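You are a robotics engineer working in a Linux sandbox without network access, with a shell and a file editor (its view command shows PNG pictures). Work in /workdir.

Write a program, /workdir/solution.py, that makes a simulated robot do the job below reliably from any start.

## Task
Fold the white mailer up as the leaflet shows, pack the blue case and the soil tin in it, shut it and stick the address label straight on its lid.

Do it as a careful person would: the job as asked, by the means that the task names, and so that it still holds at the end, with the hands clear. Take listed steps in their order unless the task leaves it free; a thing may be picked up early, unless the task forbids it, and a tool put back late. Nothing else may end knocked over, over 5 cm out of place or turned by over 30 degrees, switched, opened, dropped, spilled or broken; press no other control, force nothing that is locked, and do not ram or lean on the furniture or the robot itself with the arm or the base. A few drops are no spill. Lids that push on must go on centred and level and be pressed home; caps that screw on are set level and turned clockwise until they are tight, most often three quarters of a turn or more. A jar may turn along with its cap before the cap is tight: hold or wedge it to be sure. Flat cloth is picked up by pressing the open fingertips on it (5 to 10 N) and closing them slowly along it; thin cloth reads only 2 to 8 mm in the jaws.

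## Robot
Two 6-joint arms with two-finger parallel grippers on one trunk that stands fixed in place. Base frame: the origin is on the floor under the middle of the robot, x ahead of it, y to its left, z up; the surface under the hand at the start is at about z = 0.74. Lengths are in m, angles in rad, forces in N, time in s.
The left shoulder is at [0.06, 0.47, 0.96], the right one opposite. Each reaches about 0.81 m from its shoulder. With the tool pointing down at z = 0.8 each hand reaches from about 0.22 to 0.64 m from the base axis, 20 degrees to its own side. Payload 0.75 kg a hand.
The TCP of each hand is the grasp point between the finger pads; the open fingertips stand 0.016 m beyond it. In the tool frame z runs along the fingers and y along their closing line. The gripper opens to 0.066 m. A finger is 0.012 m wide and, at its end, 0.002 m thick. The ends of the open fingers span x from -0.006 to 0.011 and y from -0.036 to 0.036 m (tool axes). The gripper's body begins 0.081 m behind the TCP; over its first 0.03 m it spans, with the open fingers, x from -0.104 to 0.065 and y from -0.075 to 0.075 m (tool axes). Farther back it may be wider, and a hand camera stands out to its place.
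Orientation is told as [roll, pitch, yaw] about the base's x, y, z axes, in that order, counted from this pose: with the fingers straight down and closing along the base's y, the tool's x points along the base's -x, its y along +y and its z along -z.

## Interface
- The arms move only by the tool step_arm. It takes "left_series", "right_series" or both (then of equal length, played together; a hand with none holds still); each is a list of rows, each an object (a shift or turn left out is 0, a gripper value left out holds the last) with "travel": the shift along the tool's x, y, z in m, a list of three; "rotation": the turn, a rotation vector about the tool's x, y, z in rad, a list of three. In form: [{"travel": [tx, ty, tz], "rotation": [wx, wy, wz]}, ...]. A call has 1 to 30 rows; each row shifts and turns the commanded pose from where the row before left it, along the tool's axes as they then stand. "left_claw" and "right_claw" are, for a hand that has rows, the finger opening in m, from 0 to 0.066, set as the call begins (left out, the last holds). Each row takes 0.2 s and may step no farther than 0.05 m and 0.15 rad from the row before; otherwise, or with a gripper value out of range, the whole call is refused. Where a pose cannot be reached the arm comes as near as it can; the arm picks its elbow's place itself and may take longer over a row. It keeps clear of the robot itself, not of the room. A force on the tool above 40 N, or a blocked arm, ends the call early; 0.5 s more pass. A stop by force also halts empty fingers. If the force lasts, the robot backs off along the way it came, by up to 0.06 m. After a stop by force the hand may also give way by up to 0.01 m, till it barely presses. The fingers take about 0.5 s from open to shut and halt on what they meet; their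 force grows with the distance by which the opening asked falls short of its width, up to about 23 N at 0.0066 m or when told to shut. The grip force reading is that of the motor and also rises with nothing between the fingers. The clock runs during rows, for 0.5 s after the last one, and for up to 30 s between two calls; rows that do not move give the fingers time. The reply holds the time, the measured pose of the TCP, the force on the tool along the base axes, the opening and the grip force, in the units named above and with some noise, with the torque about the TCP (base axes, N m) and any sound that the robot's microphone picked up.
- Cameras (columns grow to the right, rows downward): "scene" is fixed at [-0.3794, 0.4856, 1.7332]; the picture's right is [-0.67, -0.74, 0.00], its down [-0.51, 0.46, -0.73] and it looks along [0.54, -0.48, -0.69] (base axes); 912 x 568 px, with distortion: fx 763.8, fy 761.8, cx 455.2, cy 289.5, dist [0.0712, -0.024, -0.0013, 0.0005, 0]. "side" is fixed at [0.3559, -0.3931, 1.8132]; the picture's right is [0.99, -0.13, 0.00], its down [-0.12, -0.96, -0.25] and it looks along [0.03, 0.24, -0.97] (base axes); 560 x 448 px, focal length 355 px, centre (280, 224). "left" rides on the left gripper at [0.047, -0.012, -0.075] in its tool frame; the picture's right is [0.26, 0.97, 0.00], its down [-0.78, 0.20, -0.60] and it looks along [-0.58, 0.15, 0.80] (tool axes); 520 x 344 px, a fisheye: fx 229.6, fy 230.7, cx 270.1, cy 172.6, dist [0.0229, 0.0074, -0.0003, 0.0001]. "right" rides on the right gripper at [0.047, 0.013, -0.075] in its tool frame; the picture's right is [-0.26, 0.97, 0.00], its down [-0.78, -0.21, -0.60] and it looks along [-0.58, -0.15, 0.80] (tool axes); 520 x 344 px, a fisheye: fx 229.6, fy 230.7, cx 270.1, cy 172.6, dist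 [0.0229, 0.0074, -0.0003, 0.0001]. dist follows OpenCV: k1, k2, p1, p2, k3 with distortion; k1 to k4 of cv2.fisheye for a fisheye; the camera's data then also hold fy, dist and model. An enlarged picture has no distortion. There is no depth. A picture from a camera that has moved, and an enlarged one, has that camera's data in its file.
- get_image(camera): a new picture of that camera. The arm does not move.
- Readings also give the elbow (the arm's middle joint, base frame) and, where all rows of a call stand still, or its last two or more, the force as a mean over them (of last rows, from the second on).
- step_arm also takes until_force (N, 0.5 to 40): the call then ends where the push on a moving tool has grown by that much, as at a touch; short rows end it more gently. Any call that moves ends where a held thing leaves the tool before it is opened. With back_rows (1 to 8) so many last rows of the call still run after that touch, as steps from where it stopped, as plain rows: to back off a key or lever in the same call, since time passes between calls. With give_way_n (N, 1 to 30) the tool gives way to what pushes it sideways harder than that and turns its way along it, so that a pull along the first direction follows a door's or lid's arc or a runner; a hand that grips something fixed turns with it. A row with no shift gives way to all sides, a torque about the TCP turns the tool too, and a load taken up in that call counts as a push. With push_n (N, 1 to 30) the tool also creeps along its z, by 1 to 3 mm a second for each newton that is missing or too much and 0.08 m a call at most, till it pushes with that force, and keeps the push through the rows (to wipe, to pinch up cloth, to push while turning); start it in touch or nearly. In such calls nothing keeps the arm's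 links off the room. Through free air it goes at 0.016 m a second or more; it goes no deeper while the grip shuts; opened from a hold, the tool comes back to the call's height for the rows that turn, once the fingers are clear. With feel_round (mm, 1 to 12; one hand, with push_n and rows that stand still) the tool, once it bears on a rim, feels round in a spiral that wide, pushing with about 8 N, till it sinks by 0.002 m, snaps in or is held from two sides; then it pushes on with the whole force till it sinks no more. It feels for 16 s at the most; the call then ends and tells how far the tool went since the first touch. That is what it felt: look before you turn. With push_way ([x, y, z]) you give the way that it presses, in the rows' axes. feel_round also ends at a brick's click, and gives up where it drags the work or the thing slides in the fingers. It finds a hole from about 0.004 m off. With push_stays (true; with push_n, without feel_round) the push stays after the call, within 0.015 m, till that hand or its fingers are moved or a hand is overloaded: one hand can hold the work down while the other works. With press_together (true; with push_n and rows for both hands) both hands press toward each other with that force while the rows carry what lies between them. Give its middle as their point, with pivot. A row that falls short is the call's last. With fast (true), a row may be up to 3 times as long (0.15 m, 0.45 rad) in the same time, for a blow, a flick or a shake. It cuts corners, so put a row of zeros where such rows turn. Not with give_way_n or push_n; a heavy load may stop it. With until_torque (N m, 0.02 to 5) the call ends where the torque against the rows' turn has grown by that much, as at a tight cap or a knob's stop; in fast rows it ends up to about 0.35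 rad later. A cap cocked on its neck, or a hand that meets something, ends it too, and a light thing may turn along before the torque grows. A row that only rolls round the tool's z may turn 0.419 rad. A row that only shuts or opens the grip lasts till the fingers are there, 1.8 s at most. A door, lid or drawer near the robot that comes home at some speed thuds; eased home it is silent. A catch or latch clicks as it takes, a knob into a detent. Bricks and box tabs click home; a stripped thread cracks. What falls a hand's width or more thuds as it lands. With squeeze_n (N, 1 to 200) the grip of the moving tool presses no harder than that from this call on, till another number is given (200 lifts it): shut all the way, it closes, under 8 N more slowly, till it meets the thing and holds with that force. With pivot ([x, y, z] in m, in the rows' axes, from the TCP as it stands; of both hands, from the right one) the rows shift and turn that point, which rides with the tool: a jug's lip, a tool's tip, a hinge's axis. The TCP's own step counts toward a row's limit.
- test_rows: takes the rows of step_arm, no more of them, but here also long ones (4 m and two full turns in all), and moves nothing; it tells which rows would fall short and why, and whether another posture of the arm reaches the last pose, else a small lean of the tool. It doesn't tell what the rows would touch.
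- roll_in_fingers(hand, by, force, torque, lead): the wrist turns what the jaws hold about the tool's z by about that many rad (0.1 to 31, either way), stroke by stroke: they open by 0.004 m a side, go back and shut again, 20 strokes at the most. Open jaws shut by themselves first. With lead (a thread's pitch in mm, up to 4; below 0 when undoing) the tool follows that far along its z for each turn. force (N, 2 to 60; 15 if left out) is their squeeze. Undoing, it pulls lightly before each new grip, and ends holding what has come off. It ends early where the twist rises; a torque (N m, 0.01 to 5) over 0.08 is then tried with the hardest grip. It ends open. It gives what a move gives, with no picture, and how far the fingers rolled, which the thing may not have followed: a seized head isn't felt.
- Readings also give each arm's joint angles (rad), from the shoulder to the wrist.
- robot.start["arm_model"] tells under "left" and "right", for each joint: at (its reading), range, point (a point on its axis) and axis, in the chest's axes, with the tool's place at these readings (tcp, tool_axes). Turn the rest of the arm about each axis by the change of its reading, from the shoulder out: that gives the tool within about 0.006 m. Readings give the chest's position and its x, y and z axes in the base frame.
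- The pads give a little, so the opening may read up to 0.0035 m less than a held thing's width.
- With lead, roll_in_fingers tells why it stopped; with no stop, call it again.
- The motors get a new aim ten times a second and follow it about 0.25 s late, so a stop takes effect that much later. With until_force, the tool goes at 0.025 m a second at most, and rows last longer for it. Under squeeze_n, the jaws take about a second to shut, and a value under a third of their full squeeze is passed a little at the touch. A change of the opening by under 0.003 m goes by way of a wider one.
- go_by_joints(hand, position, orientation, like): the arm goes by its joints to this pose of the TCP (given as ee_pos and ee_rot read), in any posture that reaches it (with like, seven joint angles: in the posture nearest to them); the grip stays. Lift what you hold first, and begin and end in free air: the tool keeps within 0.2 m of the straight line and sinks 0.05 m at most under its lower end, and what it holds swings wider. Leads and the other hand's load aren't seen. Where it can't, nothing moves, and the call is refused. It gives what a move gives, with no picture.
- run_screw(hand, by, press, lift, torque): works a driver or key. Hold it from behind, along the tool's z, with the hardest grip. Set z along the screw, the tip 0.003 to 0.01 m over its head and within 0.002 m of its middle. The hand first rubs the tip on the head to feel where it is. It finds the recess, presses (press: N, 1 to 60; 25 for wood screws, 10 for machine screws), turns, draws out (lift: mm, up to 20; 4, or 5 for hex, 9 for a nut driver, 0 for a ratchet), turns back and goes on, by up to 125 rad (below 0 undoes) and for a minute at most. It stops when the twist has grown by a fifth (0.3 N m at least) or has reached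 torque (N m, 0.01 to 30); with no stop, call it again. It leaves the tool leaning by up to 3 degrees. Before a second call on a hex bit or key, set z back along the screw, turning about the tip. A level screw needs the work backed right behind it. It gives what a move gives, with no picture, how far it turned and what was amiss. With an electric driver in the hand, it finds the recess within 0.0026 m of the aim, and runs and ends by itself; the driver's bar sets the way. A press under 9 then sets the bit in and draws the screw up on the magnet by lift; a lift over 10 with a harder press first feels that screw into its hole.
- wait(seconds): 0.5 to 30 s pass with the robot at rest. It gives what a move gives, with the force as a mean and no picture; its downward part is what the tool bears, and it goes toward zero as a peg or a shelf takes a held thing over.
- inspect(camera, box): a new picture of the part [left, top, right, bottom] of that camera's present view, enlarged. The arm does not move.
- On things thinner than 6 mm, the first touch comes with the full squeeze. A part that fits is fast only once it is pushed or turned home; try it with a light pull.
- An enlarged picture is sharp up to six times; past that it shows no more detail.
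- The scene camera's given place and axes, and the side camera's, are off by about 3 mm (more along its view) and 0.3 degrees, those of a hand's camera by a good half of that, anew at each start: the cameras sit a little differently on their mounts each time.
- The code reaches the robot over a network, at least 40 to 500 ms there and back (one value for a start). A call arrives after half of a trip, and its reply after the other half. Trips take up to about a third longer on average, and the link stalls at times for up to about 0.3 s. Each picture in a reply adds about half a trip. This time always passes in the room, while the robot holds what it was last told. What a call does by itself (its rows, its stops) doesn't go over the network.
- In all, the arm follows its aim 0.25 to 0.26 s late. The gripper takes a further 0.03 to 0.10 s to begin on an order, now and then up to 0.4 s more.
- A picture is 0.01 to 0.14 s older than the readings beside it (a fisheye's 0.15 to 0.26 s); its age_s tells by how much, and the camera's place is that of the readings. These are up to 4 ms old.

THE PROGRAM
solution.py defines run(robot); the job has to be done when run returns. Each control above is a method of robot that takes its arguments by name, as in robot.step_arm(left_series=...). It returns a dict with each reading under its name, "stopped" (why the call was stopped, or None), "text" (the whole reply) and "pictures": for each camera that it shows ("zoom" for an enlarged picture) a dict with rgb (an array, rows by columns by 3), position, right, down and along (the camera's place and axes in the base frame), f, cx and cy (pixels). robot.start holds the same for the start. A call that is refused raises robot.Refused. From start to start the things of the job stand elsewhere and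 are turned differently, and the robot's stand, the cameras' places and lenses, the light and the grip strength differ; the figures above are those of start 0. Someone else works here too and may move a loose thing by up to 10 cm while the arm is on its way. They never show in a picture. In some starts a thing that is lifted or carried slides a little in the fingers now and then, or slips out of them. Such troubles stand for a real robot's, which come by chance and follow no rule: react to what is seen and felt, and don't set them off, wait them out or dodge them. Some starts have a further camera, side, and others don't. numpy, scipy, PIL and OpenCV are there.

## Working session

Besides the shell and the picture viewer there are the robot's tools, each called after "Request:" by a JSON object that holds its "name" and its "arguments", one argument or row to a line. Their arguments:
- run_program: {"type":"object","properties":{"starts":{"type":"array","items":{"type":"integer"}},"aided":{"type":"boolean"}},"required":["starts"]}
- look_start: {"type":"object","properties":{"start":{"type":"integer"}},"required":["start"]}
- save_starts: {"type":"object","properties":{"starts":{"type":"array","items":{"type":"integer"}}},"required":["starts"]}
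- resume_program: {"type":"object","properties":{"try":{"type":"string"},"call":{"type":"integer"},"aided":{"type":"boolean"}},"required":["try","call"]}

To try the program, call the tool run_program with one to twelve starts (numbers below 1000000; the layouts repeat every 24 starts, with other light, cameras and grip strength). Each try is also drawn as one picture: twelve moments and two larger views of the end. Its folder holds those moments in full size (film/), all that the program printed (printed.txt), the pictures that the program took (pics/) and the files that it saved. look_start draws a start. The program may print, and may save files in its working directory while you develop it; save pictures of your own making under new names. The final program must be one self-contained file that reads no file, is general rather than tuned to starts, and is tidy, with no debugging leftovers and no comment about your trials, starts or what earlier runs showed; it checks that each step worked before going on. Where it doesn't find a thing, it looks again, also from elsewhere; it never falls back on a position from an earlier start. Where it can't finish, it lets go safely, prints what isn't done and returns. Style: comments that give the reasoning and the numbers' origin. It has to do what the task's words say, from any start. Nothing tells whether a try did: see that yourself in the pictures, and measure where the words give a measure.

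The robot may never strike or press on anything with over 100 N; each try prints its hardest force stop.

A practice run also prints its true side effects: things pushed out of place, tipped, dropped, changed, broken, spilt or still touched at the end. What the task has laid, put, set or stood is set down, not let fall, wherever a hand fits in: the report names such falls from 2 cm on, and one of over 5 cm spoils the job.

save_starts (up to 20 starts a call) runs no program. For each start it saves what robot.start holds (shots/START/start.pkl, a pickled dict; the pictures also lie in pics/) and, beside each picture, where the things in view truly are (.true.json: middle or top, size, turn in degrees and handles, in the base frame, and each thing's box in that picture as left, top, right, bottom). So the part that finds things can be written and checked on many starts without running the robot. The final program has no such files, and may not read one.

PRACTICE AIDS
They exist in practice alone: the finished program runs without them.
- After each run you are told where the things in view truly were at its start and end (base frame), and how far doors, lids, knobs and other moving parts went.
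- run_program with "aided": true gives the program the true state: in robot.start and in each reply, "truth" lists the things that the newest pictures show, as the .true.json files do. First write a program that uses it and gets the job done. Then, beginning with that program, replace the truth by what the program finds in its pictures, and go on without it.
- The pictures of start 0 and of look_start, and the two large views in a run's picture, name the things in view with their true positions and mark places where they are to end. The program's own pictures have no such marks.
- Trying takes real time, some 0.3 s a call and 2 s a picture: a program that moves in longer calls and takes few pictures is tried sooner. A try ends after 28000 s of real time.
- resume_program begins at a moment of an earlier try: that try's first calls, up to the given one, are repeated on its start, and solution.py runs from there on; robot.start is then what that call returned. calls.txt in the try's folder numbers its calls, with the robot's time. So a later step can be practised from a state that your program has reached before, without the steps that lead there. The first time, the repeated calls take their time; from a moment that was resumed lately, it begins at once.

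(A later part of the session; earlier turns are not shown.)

```bash
cd /workdir; cat dev/bot.py dev/fold.py dev/L.py
```

```text
import sys; sys.path.insert(0,'/workdir/dev')
from arm import *
import pickle, time, cv2
from util import project
import geo,os
from scipy.spatial import cKDTree
np.set_printoptions(suppress=True,linewidth=200,precision=1)
STIFF=np.array([80,200,190,20,100,50.])
class Bot:
    def __init__(s,robot,state=None):
        s.r=robot; s.last=robot.start; s.calls=0
        if state:
            s.__dict__.update(state)
            for a in s.arm.values(): a.read(robot.start)
        else:
            s.arm={h:Arm(robot.start,h) for h in HANDS}
            s.cams={k:{a:b for a,b in v.items() if a!='rgb'} for k,v in robot.start['pictures'].items()}
            s.o=np.zeros(3); s.Rb=np.eye(3)
        s.pics=[]; s.st0=pickle.load(open('/workdir/shots/14/start.pkl','rb'))
    def save(s,name):
        pickle.dump({k:v for k,v in s.__dict__.items() if k not in('r','pics','last','st0')},open(name+'.pkl','wb'))
    def frame(s,x,y,yaw): s.o=np.array([x,y,740.]); s.Rb=rz(yaw)
    def reframe(s,say=False):
        T={t['name']:t for t in s.last['truth']};m=T['white mailer'];P=[(0,0)];W=[m['centre'][:2]]
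        for n,p in(('left outer wall',(-93,0)),('right outer wall',(93,0)),('front wall',(0,-59)),('back wall',(0,59))):
            if 'white mailer '+n in T: P.append(p);W.append(T['white mailer '+n]['pivot'][:2])
        P=np.array(P)@[1,1j];W=np.array(W)@[1e3,1e3j]
        e=((W-W.mean())*np.conj(P-P.mean())).sum()+4000*np.exp(1j*np.radians(m['yaw']));e/=abs(e);o=W.mean()-e*P.mean()
        s.frame(o.real,o.imag,np.degrees(np.angle(e)))
        if say: print(f'frame {o.real:.1f} {o.imag:.1f} {np.degrees(np.angle(e)):.1f}')
    def tip(s,h,pt=TIP,wanted=False):
        p,R=s.arm[h].wanted() if wanted else s.arm[h].pose()
        return s.Rb.T@(p+R@pt-s.o),s.Rb.T@R
    def line(s,h,keys,pt,step,rstep):
        p,R=s.tip(h,pt,True); out=[]
        for k in keys:
            q,Q=(k if isinstance(k,tuple) and len(k)==2 else (k,R)); q=np.array(q,float)
            w=rotvec(R.T@Q); n=max(1,int(np.ceil(max(np.linalg.norm(q-p)/step,np.linalg.norm(w)/rstep)-1e-6)))
            out+=[(p+(q-p)*i/n,R@turn(w*i/n)) for i in range(1,n+1)]; p,R=q,Q
        return out
    def go(s,step=30,rstep=.11,hold=0,claw={},pt={},learn=False,kw={},push={},ramp=False,**t):
        for h,a in s.arm.items(): a.push0=getattr(a,'push',np.zeros(3)).copy() if ramp else None
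        for h,F in push.items(): s.arm[h].push=s.Rb@np.array(F,float)
        paths={}
        for h,keys in t.items():
            if not isinstance(keys,list): keys=[keys]
            k=np.array(pt.get(h,TIP),float)
            paths[h]=[(s.o+s.Rb@(p-R@k),s.Rb@R) for p,R in s.line(h,keys,k,step,rstep)]
        n=max(len(v) for v in paths.values())
        Q={}
        for h,v in paths.items():
            a=s.arm[h]; q=a.goal+a.offset; L=[q]
            for p,R in v:
                q,miss=a.ik(p,R,q); L.append(q)
                if miss>1: print('MISS',h,round(miss),s.Rb.T@(p-s.o)); raise SystemExit
            L=np.array(L)-a.offset
            u=np.linspace(0,len(v),n+1)[1:]
            L=np.array([np.interp(u,np.arange(len(L)),L[:,j]) for j in range(6)]).T
            Q[h]=np.r_[L,[L[-1]]*hold] if hold else L
        s.check(Q,claw)
        s.play(Q,claw,learn,kw); s.save(f'c{s.calls}')
    def solve(s,h,p,R):
        a=s.arm[h]; q,miss=a.solve(p,R)
        if miss>1 or abs(q[5])>3.02: print('MISS fly',h,round(miss),np.degrees(q)); raise SystemExit
        return q-a.offset
    def fly(s,claw={},pt={},**t):
        G={h:s.solve(h,s.o+s.Rb@(np.array(p,float)-R@np.array(pt.get(h,TIP),float)),s.Rb@R) for h,(p,R) in t.items()}
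        n=1
        for h,q in G.items():
            a=s.arm[h]; a.push=np.zeros(3); P=[a.fk(a.goal+(q-a.goal)*u) for u in np.linspace(0,1,9)]
            n=max(n,int(np.ceil(8*max(max(np.linalg.norm(A[0]-B[0])/42,np.linalg.norm(rotvec(A[1].T@B[1]))/.135) for A,B in zip(P,P[1:])))))
        Q={h:np.linspace(s.arm[h].goal,q,n+1)[1:] for h,q in G.items()}
        s.check(Q,claw); s.play(Q,claw,True); s.save(f'c{s.calls}')
    def check(s,Q,claw):
        n=len(next(iter(Q.values()))); hh=tb=1e3
        for i in range(n):
            C={}
            for h,a in s.arm.items():
                C[h]=geo.cloud(*a.fk((Q[h][i] if h in Q else a.q)+a.offset),claw.get(h,a.claw))
                tb=min(tb,C[h][:sum(len(v) for v in geo.BODY.values()),2].min()-740)
            hh=min(hh,cKDTree(C['left']).query(C['right'],distance_upper_bound=30)[0].min())
        if hh<12 or tb<6: print(f'  !! hands {hh:.0f} table {tb:.0f}')
        if hh<5 or tb<0: raise SystemExit
    def play(s,Q,claw={},learn=False,kw={}):
        rows={};info={}
        for h,L in Q.items():
            a=s.arm[h]; at=a.q.copy(); lead=a.lead.copy(); aims=[]; way=np.zeros(6)
            F1=getattr(a,'push',np.zeros(3)); F0=getattr(a,'push0',None); F0=F1 if F0 is None else F0; a.push0=None
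            for i,q in enumerate(L):
                F=F0+(F1-F0)*(i+1)/len(L); d=q-at; up=d>7e-4; dn=d<-7e-4
                lead=np.where(up,-a.lag_up,np.where(dn,-a.lag_down,lead))
                way=np.where(up,np.maximum(way,0)+d,np.where(dn,np.minimum(way,0)+d,way))
                at=np.where(up|dn,q,at); aims.append(a.fk(q+lead+a.fk(q,True)[2][:3].T@F/1e3/STIFF))
            rows[h]=aims; a.lead=lead; a.goal=L[-1].copy(); info[h]=way
        # split rows that are too long
        cur={h:s.arm[h].aim for h in Q}; out={h:[] for h in Q}
        for i in range(len(next(iter(rows.values())))):
            m=1
            for h in Q:
                p,R=cur[h];q,T=rows[h][i]; m=max(m,int(np.ceil(max(np.linalg.norm(q-p)/49,np.linalg.norm(rotvec(R.T@T))/.148))))
            for h in Q:
                p,R=cur[h];q,T=rows[h][i]; w=rotvec(R.T@T)/m
                for k in range(m):
                    out[h].append({'travel':((R@turn(w*k)).T@(q-p)/m/1e3).tolist(),'rotation':w.tolist()})
                cur[h]=rows[h][i]
        n=len(next(iter(out.values())))
        for i in range(0,n,30):
            args=dict(kw)
            for h in Q:
                args[h+'_series']=out[h][i:i+30]
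                if h in claw: args[h+'_claw']=claw[h]/1e3; s.arm[h].claw=claw[h]
            s.last=s.r.step_arm(**args); s.calls+=1
            for a in s.arm.values(): a.read(s.last)
            if s.last['stopped']:
                print('STOP',s.last['stopped'])
                for h in Q: a=s.arm[h]; a.aim=a.told; a.goal=a.q.copy(); a.lead[:]=0
                if 'held thing' in s.last['stopped']:
                    import re; k=int(re.search(r'row (\d+)',s.last['stopped'])[1])+i
                    k=min(int(k*len(next(iter(Q.values())))/n),len(next(iter(Q.values())))-1)
                    return s.play({h:L[k:] for h,L in Q.items()},claw,learn,kw)
                if 'until_force' not in kw: s.show('stopped'); raise SystemExit
                return
            for l in s.last['text'].split('\n'):
                if not l.startswith(('t:','left_','right_','chest','left joints','right joints')): print('   >>',l)
                if 'out of reach' in l: s.show('short'); raise SystemExit
        for h in Q:
            a=s.arm[h]; a.aim=cur[h]
            if learn:
                e=a.q-(a.goal+a.lead); w=info[h]
                d=np.where(abs(w)>.006,.8*(a.q-a.goal),0); a.lag_up=a.lag_up+d; a.lag_down=a.lag_down+d; a.lead=a.lead-d
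    def show(s,tag='',hs=HANDS,pt={}):
        o=f'{s.calls} t{s.last["t"]} {tag}'
        for h in hs:
            k=np.array(pt.get(h,TIP),float);p=s.tip(h,k)[0]
            o+=f' | {h[0]} {p.round().astype(int)} e{(p-s.tip(h,k,True)[0]).round().astype(int)} F{(s.Rb.T@s.arm[h].force).round().astype(int)} g{s.arm[h].gap:.1f}'
        print((o+' ||'+s.truth()).replace('  ',' ').replace('[ ','['))
    def truth(s):
        o=''
        for t in s.last.get('truth',[]):
            n=t['name']
            if n=='white mailer':
                o+=f' box{(s.Rb.T@(1e3*np.array(t["centre"])-s.o)).round().astype(int)}{t["yaw"]:.0f}'+(f' tilt{t["tilt"]}' if t['tilt'] else '')
            elif 'now' in t and abs(t['now'])>.5 and not any(k in n for k in getattr(s,'mute',())): o+=' '+''.join(w[0] for w in n.split()[2:]).upper()+f'={t["now"]:.0f}'
        return o
    def snap(s,cam='scene',at=(0,30,40),size=260):
        if cam in HANDS:
            r=s.r.get_image(camera=cam); im=r['pictures'][cam]['rgb']
        else:
            c=s.cams[cam]; P=(s.o+s.Rb@np.array(at,float))/1e3; u=project(c,P); k=c['f']*size/1e3/np.linalg.norm(P-c['position'])
            r=s.r.inspect(camera=cam,box=[int(max(0,u[0]-k)),int(max(0,u[1]-k*.62)),int(u[0]+k),int(u[1]+k*.62)]); im=r['pictures']['zoom']['rgb']
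        s.calls+=1; s.add(im); s.save(f'c{s.calls}')
    def add(s,im):
        im=cv2.resize(im,(512,322),interpolation=cv2.INTER_AREA).copy(); cv2.putText(im,str(s.calls),(3,14),0,.5,(255,255,0)); s.pics.append(im)
        P=s.pics+[np.zeros_like(im)]*(-len(s.pics)%3)
        cv2.imwrite('/workdir/snap.png',np.vstack([np.hstack(P[i:i+3]) for i in range(0,len(P),3)])[...,::-1])
def start14(robot):
    b=Bot(robot); b.frame(324,5,-89.2)
    b.arm['left'].offset=np.radians([1.04,.9,-1.23,-3.68,1.57,-2.31]); b.arm['right'].offset=np.radians([-1.16,-.34,.47,3.25,-.28,.74])
    return b
def fing(sg,gap): return np.array([2.5,sg*(gap/2+1),16.])

def arc(c,u,r,a0,a1,n=None):
    n=n or int(abs(a1-a0)/12)+1
    return [np.array(c)+r*(np.cos(a)*np.array(u)+np.sin(a)*np.array([0,0,1])) for a in np.radians(np.linspace(a0,a1,n+1))[1:]]
def resume(robot,run,name):
    import glob
    if isinstance(name,int): name=f'c{name}'
    return Bot(robot,pickle.load(open(glob.glob(f'/workdir/runs/{run}_*/{name}.pkl')[0],'rb')))
def handzoom(b,h,pt,half=45):
    c=b.cams[h]; a=b.arm[h]; p,R=Arm(b.st0,h).told
    u=project(c,(p+R@pt)/1e3)
    r=b.r.inspect(camera=h,box=[int(u[0]-half),int(u[1]-half),int(u[0]+half),int(u[1]+half)]); b.calls+=1
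    b.add(r['pictures']['zoom']['rgb'][100:420])

def tool(z,y,big=None):
    """tool axes from finger direction z and (about) closing line y; big: side the big mount should be on"""
    z=np.array(z,float);z/=np.linalg.norm(z);y=np.array(y,float);y=y-z*(y@z);y/=np.linalg.norm(y);x=np.cross(y,z)
    if big is not None and x@big>0: x,y=-x,-y
    return np.c_[x,y,z]
def dirv(az,tilt): return lean(az,tilt)[:,2]
def tipof(R,toward,gap): return fing(1 if R[:,1]@np.array(toward,float)>0 else -1,gap)
X,Y,Z=np.eye(3)
def ang(b,name):
    v=[t['now'] for t in b.last['truth'] if t['name']=='white mailer '+name]
    return v[0] if v else np.nan

def pinch(b,h,at,out,angle,big,release=True,shut=53,twist=0):
    out=np.array(out,float);ax=np.cross(out,Z);H=[h]
    R0=turn(-ax*np.radians(2.4))@tool(-Z,out,big)
    hi={h:tipof(R0,-out,66)};p=np.array(at,float)-out*62.5+(3.7 if h=='right' else 2.8)*Z
    b.go(**{h:[(p+40*Z,R0)]},claw={h:66},pt=hi,push={h:(0,0,0)})
    b.go(**{h:p+4*Z},pt=hi,step=12)
    b.go(**{h:p},pt=hi,step=2,push={h:(0,0,-11)},hold=1)
    hi={h:tipof(R0,-out,57)}
    b.go(**{h:p},pt=hi,step=2,claw={h:shut},hold=2)
    R1=turn(ax*np.radians(angle))@turn(out*np.radians(twist))@R0
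    b.go(**{h:(p,R1)},pt=hi,rstep=.1); b.show('up',H,hi)
    if release: unpinch(b,h)
def unpinch(b,h):
    p,R=b.tip(h,TIP,True)
    b.go(**{h:p+3*Z},push={h:(0,0,0)},claw={h:min(66,b.arm[h].gap+8)},hold=1)
    b.go(**{h:p+3*Z-40*R[:,2]+10*Z},step=15)
def wall(th,r,off=0,x=0): return np.array([x,59,1.5])+rx(th)@[0,r,-off]
def both(b,h,out,tag):
    g=b.arm[h].gap;R=b.tip(h)[1]
    print(b.calls,tag,'in',b.tip(h,tipof(R,-out,g))[0],'edge',b.tip(h,tipof(R,out,g))[0],'g',round(g,1),'F',b.arm[h].force[2],b.truth())
def eargrip(th,phi,beta,r=16,y=30,sg=1):
    """tip place and tool axes for a grip on the right back ear: wall angle th, ear angle phi, tool beta degrees up the wall"""
    W=rx(th);E=W@ry(-phi);b_=np.radians(beta)
    p=np.array([90,59,1.5])+E@[r,y,0]
    return p,tool(-E@[np.cos(b_),np.sin(b_),0],E@Z,big=sg*E@Y)
from bot import *
SG={'right':1,'left':-1}; OTHER={'right':'left','left':'right'}
class Dry(Bot):
    """no robot: prints clearances of every move"""
    def __init__(s,x,y,yaw):
        class R: start=pickle.load(open('/workdir/shots/14/start.pkl','rb'))
        Bot.__init__(s,R); s.frame(x,y,yaw); s.A={}; s.dry=True; s.acc=None
    def save(s,n): pass
    def reframe(s,*a): pass
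    def check(s,Q,claw): pass
    def snap(s,*a,**k): pass
    def play(s,Q,claw={},learn=False,kw={}):
        if s.acc is None: s.acc=dict(hh=99,el=180,w5=180,w6=0,x=999,hit={})
        c=s.acc
        for h,g in claw.items(): s.arm[h].claw=s.arm[h].gap=g
        for i in range(len(next(iter(Q.values())))):
            C={}
            for h,a in s.arm.items():
                if h in Q: a.q=Q[h][i].copy(); a.goal=a.q.copy()
                p,R=s.tip(h,np.zeros(3)); C[h]=geo.cloud(p,R,a.claw)
                if h in Q and hasattr(s,'sweep'): s.sweep.append(C[h])
                if h in Q:
                    d=np.degrees(a.q); c['el']=min(c['el'],d[2]);c['w5']=min(c['w5'],abs(d[4]));c['w6']=max(c['w6'],abs(d[5]),abs(d[3]))
                    c['x']=min(c['x'],geo.cloud(*a.pose(),a.claw)[:,0].min())
                pn=geo.panels(s.A)
                for k,P in geo.parts(a.claw).items():
                    P=p+P@R.T
                    if k[0]=='f': P=P[((P-p)@R)[:,2]<4]
                    else: c['hit'][h[0]+' low']=min(c['hit'].get(h[0]+' low',999),P[:,2].min())
                    if P[:,2].min()>240: continue
                    for n,x in pn.items():
                        if n in getattr(s,'skip',()): continue
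                        d=geo.sdist(x,P).min()
                        if d<5: kk=f'{h[0]} {k}-{n}'; c['hit'][kk]=min(c['hit'].get(kk,9),d)
            c['hh']=min(c['hh'],cKDTree(C['left']).query(C['right'],distance_upper_bound=99)[0].min())
    def show(s,tag='',*a,**k):
        if s.acc: c=s.acc; print(tag,' '.join(f'{k}={v:.0f}' for k,v in c.items() if k!='hit'),'|',', '.join(f'{k} {v:.0f}' for k,v in c['hit'].items() if ('low' not in k or v<45) and not (k[2]=='f' and k[-2:] in ('FE','OW','WT','IW'))))
        s.acc=None
def corner(R,toward,gap):
    """lower corner of the fingertip that lies toward a direction"""
    p=tipof(R,toward,gap); p[0]=2.5-6*np.clip(R[2,0]/.1,-1,1); return p
def FLAP(n):
    s=1 if n[0]=='R' else -1
    if n=='FW': return np.array([-42,-59,1.5]),-Y,58.3
    if n=='TF': return np.array([48,231.5,1.5]),Y,53.
    x,y,L={'FE':(90,-82,56.3),'BE':(90,82,56.3),'IW':(158,0,58.),'LW':(82.5,183,50.)}[n[1:]]
    return np.array([s*x,y,1.5]),s*X,L
ZT={'right':3.7,'left':2.8}
def upright(out,big,tilt=0,twist=0,toward=None):
    """closing line along out; tilt>0: body leans outward; twist: body leans along the hinge toward `toward`"""
    ax=np.cross(out,Z); w=np.cross(Z,toward)*np.radians(twist) if twist else np.zeros(3)
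    return turn(-ax*np.radians(tilt))@turn(w)@tool(-Z,out,big)
def lift(b,h,n,*a):
    for dt in(0,-.7,.7,-1.4):
        if lift1(b,h,n,*a,dt=dt): return
        b.reframe()
    raise SystemExit
def lift1(b,h,n,big,toward,tw0=0,tw1=0,angle=36,dt=0):
    c,out,L=FLAP(n); gap=min(66,L+11); t0=np.degrees(2.8/(gap+2))+dt; H=[h]
    R0=upright(out,big,t0,tw0,toward); hi={h:corner(R0,-out,gap)}; p=c+out*(L-gap+3); p[2]=ZT[h]
    b.go(**{h:[(p+65*Z,R0),p+25*Z]},claw={h:gap},pt=hi,push={h:(0,0,0)})
    b.go(**{h:p+4*Z},pt=hi,step=12)
    b.go(**{h:p},pt=hi,step=2,push={h:(0,0,-11)},hold=1)
    hi={h:corner(R0,-out,gap-9)};dry=hasattr(b,'dry')
    b.go(**{h:p},pt=hi,step=2,claw={h:gap-(9 if dry else 26)},hold=4,kw={'squeeze_n':6.5}); g=b.arm[h].gap
    b.arm[h].claw=g
    b.go(**{h:(p,upright(out,big,t0-angle,tw1,toward))},pt=hi,rstep=.1); b.show(f'up {n} g{g:.1f}',H,hi); ok=b.arm[h].gap>gap-20
    p,R=b.tip(h,TIP,True)
    b.go(**{h:p+3*Z},push={h:(0,0,0)},claw={h:min(66,b.arm[h].gap+8)},hold=1,kw={'squeeze_n':200})
    b.go(**{h:[p+3*Z-25*R[:,2]+10*Z,(p+55*Z,R0)]},step=15)
    if hasattr(b,'dry'): b.A[n]=12
    return ok
def hold(b,h,p,az,tilt,flip=0,gap=40,F=10,up=70):
    R=lean(az,tilt,flip); k={h:corner(R,R[:,1],gap)*[1,0,1]}; p=np.array([*p,ZT[h]])
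    b.go(**{h:[(p+up*Z,R),p+8*Z]},claw={h:gap},pt=k,push={h:(0,0,0)})
    b.go(**{h:p},pt=k,step=4,push={h:(0,0,-F)},hold=1)
def unhold(b,h,to=None,up=70):
    p=b.tip(h,TIP,True)[0]
    b.go(**{h:[p+10*Z,p+up*Z]+([to] if to else [])},push={h:(0,0,0)})
def fold(b,h,n,big,toward,tw=0,to=172,dwell=0,t1=25,rest=88):
    c,out,L=FLAP(n); H=[h]; gap=50; r=L-9
    Rr=lambda t:upright(out,big,t,tw,toward); R=Rr(10); lo={h:corner(R,out,gap)}; e=c+out*(L+7); e[2]=ZT[h]-2
    b.skip=(n,)
    b.go(**{h:[(e+65*Z,R),e+8*Z]},claw={h:gap},pt=lo,push={h:(0,0,0)})
    b.go(**{h:e+Z*.5},pt=lo,step=4,hold=1)
    b.go(**{h:[c+out*(L-3)+Z*.5]+arc(c,out,L-4,4,45)+arc(c,out,r,45,80)},pt=lo,step=9)
    P=arc(c,out,r,80,to); lo={h:corner(R,out,26)}
    b.go(**{h:[P[0],P[0]]+[(p,Rr(10+(t1-10)*(i+1)/len(P))) for i,p in enumerate(P)]},pt=lo,step=12,hold=dwell*5,claw={h:26}); b.show('fold '+n,H,lo)
    P=arc(c,out,r+3,to,80)
    b.go(**{h:P+[P[-1]+25*Z+10*out]},pt=lo,step=20)
    if hasattr(b,'dry'): b.A[n]=rest
    b.skip=()
def drag(b,x,y,yaw):
    for k in range(3):
        y0=np.degrees(np.arctan2(b.Rb[1,0],b.Rb[0,0])); g=1 if hasattr(b,'dry') else 1.25
        if abs(yaw-y0)<2 and np.hypot(x-b.o[0],y-b.o[1])<7: return
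        drag1(b,b.o[0]+g*(x-b.o[0]),b.o[1]+g*(y-b.o[1]),y0+g*(yaw-y0))
def drag1(b,x,y,yaw,d=138,F=5):
    y0=np.degrees(np.arctan2(b.Rb[1,0],b.Rb[0,0])); Q=rz(yaw-y0); t=b.Rb.T@(np.array([x,y,740.])-b.o)
    R={h:lean(90+SG[h]*60,10) for h in HANDS}; k={h:corner(R[h],R[h][:,1],24)*[1,0,1] for h in HANDS}
    if abs(yaw-y0)>.1: pass
    p={h:np.array([SG[h]*d,0,ZT[h]]) for h in HANDS}; D={h:Q@p[h]+t-p[h] for h in HANDS}
    b.go(**{h:[(p[h]+75*Z+SG[h]*15*X,R[h]),p[h]+8*Z] for h in HANDS},claw={h:24 for h in HANDS},push={h:(0,0,0) for h in HANDS},pt=k)
    b.go(**p,step=4,push={h:(0,0,-F) for h in HANDS},hold=1,pt=k)
    b.go(**{h:(p[h]+D[h],Q@R[h]) for h in HANDS},step=8,rstep=.06,push={h:D[h]/max(np.linalg.norm(D[h]),5)*3-F*Z for h in HANDS},hold=1,pt=k); b.show('drag',pt=k)
    b.go(**{h:[p[h]+D[h]+10*Z,p[h]+D[h]+75*Z+SG[h]*15*X] for h in HANDS},push={h:(0,0,0) for h in HANDS},pt=k)
    if hasattr(b,'dry'): b.frame(x,y,yaw)
    b.reframe()
def curl(b,h,dwell=3):
    s=SG[h];out=s*X;n=h[0].upper()+'IW';b.skip=(n,);H=[h]
    R=upright(out,Y,10);lo={h:corner(R,out,50)};P=lambda *a:[np.array([s*x,0,z+ZT[h]-3.]) for x,z in a]
    b.go(**{h:[(P((223,66))[0],R)]+P((223,9))},claw={h:50},pt=lo,push={h:(0,0,0)})
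    b.go(**{h:P((223,1.5))},pt=lo,step=4,hold=1)
    b.go(**{h:P((213,2),(205,18),(196,30))},pt=lo,step=9);b.show('c1',H,lo)
    b.go(**{h:[(P((180,26))[0],upright(out,Y,3)),(P((160,20))[0],upright(out,Y,-12))]},pt=lo,step=9,hold=3);b.show('c2',H,lo)
    b.go(**{h:[(P((148,52))[0],upright(out,Y,0))]},pt=lo,step=12);b.show('c2b',H,lo)
    lo={h:corner(R,out,26)};p=P((148,52),(148,52),(124,68),(112,55))
    b.go(**{h:[(q,upright(out,Y,t)) for q,t in zip(p,(0,0,5,10))]},pt=lo,step=12,claw={h:26});b.show('c3',H,lo)
    b.go(**{h:P((108,35),(110,13))},pt=lo,step=12,hold=dwell*5);b.show('c4',H,lo)
    b.go(**{h:P((108,40),(125,75),(150,110))},pt=lo,step=20);b.show('c5',H,lo)
    b.skip=()
from fold import *
from seq import park,parks
def pose(s,out=0,fwd=0):
    """closing line along X, big mount to the front; body leans outward on side s and forward"""
    return rx(fwd)@ry(s*out)@tool(-Z,X,-Y)
def P3(b,h,x,y,z): return np.array([x,y,z+ZT[h]-3.])
def press(b,h,x,y,out=20,fwd=0,F=9,up=70,flip=0):
    R=pose(SG[h],out,fwd)@rz(flip); p=P3(b,h,x,y,3.5)
    b.go(**{h:[(p+up*Z,R),p+8*Z]},claw={h:0},push={h:(0,0,0)})
    b.go(**{h:p},step=4,push={h:(0,0,-F)},hold=1)
def earpose(b,h,sy,th,beta,r,e):
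    s=SG[h];W=rx(sy*th)@ry(s*10)
    return P3(b,h,s*90,sy*59,1.5)+W@[0,sy*r,e],W@rx(sy*beta)@pose(s)
def wait(b,t):
    if not hasattr(b,'dry'): b.last=b.r.wait(seconds=t); b.calls+=1; b.save(f'c{b.calls}')
def grip(b,h,p,R,gap=36,N=14,back=50):
    b.fly(**{h:(p-back*R[:,2],R)},claw={h:gap}); b.go(**{h:p},step=15)
    b.go(**{h:p},claw={h:0},hold=4,kw={'squeeze_n':N}); b.show('gripped',[h])
def swing(b,h,sy,t0,t1,*g):
    n='BW' if sy>0 else 'FW'; b.skip=[x+n[0]+'E' for x in 'LR']+[n,'L','TF','LLW','RLW']*(sy>0)
    b.go(**{h:[earpose(b,h,sy,t,*g) for t in np.linspace(t0,t1,7)[1:]]},step=8); b.show('swing',[h]); b.skip=b.skip[:2]
    if hasattr(b,'dry'): b.A[n]=t1; b.go(**{h:earpose(b,h,sy,t1,*g)}); b.show('   end')
G1=(-12,25,40);G2=(-60,36,30)
def away(b,h,y=0): b.fly(**{h:((SG[h]*150,y,135),pose(SG[h],8))})
def letgo(b,h,back=60,gap=30):
    p,R=b.tip(h,TIP,True)
    b.go(**{h:p},claw={h:gap},hold=2,push={h:(0,0,0)},kw={'squeeze_n':200}); b.go(**{h:p-back*R[:,2]},step=20); b.skip=()
def setA(b,**k):
    if hasattr(b,'dry'): b.A.update(k)
def ears(b):
    parks(b)
    for h in ('right','left'):
        S=h[0].upper(); s=SG[h]; o=OTHER[h]
        lift(b,h,S+'BE',Y,-Y,0,12); b.reframe()
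        lift(b,h,S+'FE',Y,-Y); b.reframe()
        lift(b,h,S+'IW',Y,-Y); b.reframe(); park(b,h)
    for h in ('right','left'):
        S=h[0].upper(); s=SG[h]; o=OTHER[h]
        press(b,o,-s*72,0,22,flip=180); b.reframe()
        fold(b,h,S+'FE',Y,-Y,0,to=155,rest=80)
        fold(b,h,S+'BE',Y,-Y,0,to=155,rest=80); park(b,h)
        unhold(b,o); park(b,o); b.show('ears')
def earpt(b,h,sy,th,r=38,e=38,more=0):
    W=rx(sy*th)@ry(SG[h]*10); v=np.array([0,sy*r,e]); v=v*(1+more/np.linalg.norm(v))
    return P3(b,h,SG[h]*90,sy*59,1.5)+W@v
def stay(b,h): return b.tip(h,TIP,True)[0]
def crank(b,h,sy,f0,f1,to=92,dwell=0,out=12,down=12):
    s=SG[h]; o=OTHER[h]; n='BW' if sy>0 else 'FW'; b.skip=(h[0].upper()+n[0]+'E',)
    Rt=lambda t:pose(s,out,f0+(f1-f0)*t/to)
    def F(t,el=None):
        ps=np.radians(t+45); return (0.62*np.radians(el if el is not None else 9+.39*t)+.04)/.054*np.array([0,-sy*np.sin(ps),np.cos(ps)])
    def to_(T,f):
        if hasattr(b,'dry'): b.A[n]=T[0]-10
        b.go(**{h:[(earpt(b,h,sy,t,more=1.5),Rt(t)) for t in T],o:stay(b,o)},step=6,push={h:f,o:-.7*f*[0,1,0]-down*Z},ramp=True)
        if hasattr(b,'dry'): b.show('sweep'); b.A[n]=T[-1]; b.go(**{h:earpt(b,h,sy,T[-1])})
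        b.show('crank')
    grip(b,h,earpt(b,h,sy,0),Rt(0),N=11,back=50)
    for T in ((6,12),(22,32),(42,52,62),(72,82,to)): to_(T,F(T[-1]))
    if dwell: wait(b,dwell); b.show('dwelt',[h])
    to_((80,68,58),np.zeros(3)); setA(b,**{n:58})
    letgo(b,h); b.show('cranked')
def walls(b):
    b.fly(left=((-150,0,135),pose(-1,8)),right=((100,-20,135),lean(180,27,180)))
    hold(b,'right',(8,-26),180,27,180,gap=16,F=12); b.reframe()
    crank(b,'left',1,0,30,dwell=10); b.reframe()
    crank(b,'left',-1,0,0,to=85); b.reframe()
def holdfront(b):
    R=ry(-15)@tool(-Z,Y,-X); h='left'; k={h:tipof(R,-Y,50)}; b.skip=('FW',)
    b.fly(left=((-75,-80,110),R),claw={h:50}); b.go(left=[P3(b,h,-68,-110,70),P3(b,h,-58,-105,33)],pt=k,step=15)
    b.go(left=P3(b,h,-58,-72,36),pt=k,step=8); b.show('pushed',[h])
    for g,y in((30,-65),(12,-61)): b.go(left=P3(b,h,-58,y+g/2-3,36),claw={h:g},hold=1,step=6)
    b.go(left=P3(b,h,-58,-60,36),claw={h:0},hold=3);setA(b,FW=88)
    b.go(left=P3(b,h,-58,-60,36),push={h:(0,2.5,-6)},hold=1); b.show('front held')
    unhold(b,'right',up=100); b.show('let go'); b.reframe()
def raise1(b,h,y=-15):
    s=SG[h];out=s*X;S=h[0].upper();b.skip=(S+'IW',S+'WT',S+'OW');H=[h];P=lambda *a:[P3(b,h,s*x,y,z) for x,z in a]
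    R=pose(s,10);lo={h:corner(R,out,50)}
    b.go(**{h:[(P((223,110))[0],R)]+P((223,9))},claw={h:50},pt=lo,push={h:(0,0,0)})
    b.go(**{h:P((223,1.5))},pt=lo,step=4,hold=1)
    b.go(**{h:P((213,2),(205,18),(196,30),(180,52))},pt=lo,step=9);b.show('r1',H,lo)
    b.go(**{h:P((160,72),(130,92),(96,100))},pt=lo,step=12);b.show('r2',H,lo)
    b.go(**{h:[(p,pose(s,20)) for p in P((80,98),(65,90),(55,78))]},pt=lo,step=12);b.show('r3',H,lo)
    b.go(**{h:P((80,110),(120,140),(200,140))},pt=lo,step=25);b.show('r4',H,lo)
def roll(b,h,y=-15):
    s=SG[h];out=s*X;S=h[0].upper();H=[h];P=lambda *a:[P3(b,h,s*x,y,z) for x,z in a]
    R=pose(s,12);hi={h:corner(R,-out,66)}
    b.go(**{h:[(P((185,135))[0],R)]+P((180,80))},claw={h:66},pt=hi)
    b.go(**{h:[(p,pose(s,o)) for p,o in zip(P((140,85),(100,98),(75,98),(55,85)),(15,22,25,25))]},pt=hi,step=12);b.show('v1',H,hi)
def vee(b,h,y=-15):
    s=SG[h];out=s*X;S=h[0].upper();H=[h];P=lambda *a:[P3(b,h,s*x,y,z) for x,z in a]
    for gap,o,x,z in((60,20,46,68),(54,12,46,52),(46,5,52,38),(35,0,61,28),(22,0,73,22)):
        R=pose(s,o);hi={h:tipof(R,-out,gap)}
        b.go(**{h:(P((x,z))[0],R)},claw={h:gap},pt=hi,step=6,hold=1);b.show('v',H,hi)
    b.go(**{h:P((89.5,20))},claw={h:0},step=6,hold=4);b.show('squeezed',H)
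if __name__=='__main__':
    b=Dry(345,5,-90);parks(b);b.A=dict(RFE=80,LFE=80,RBE=80,LBE=80,RIW=10,LIW=10);walls(b);holdfront(b);raise1(b,'right');roll(b,'right');setA(b,BW=88);vee(b,'right')
```

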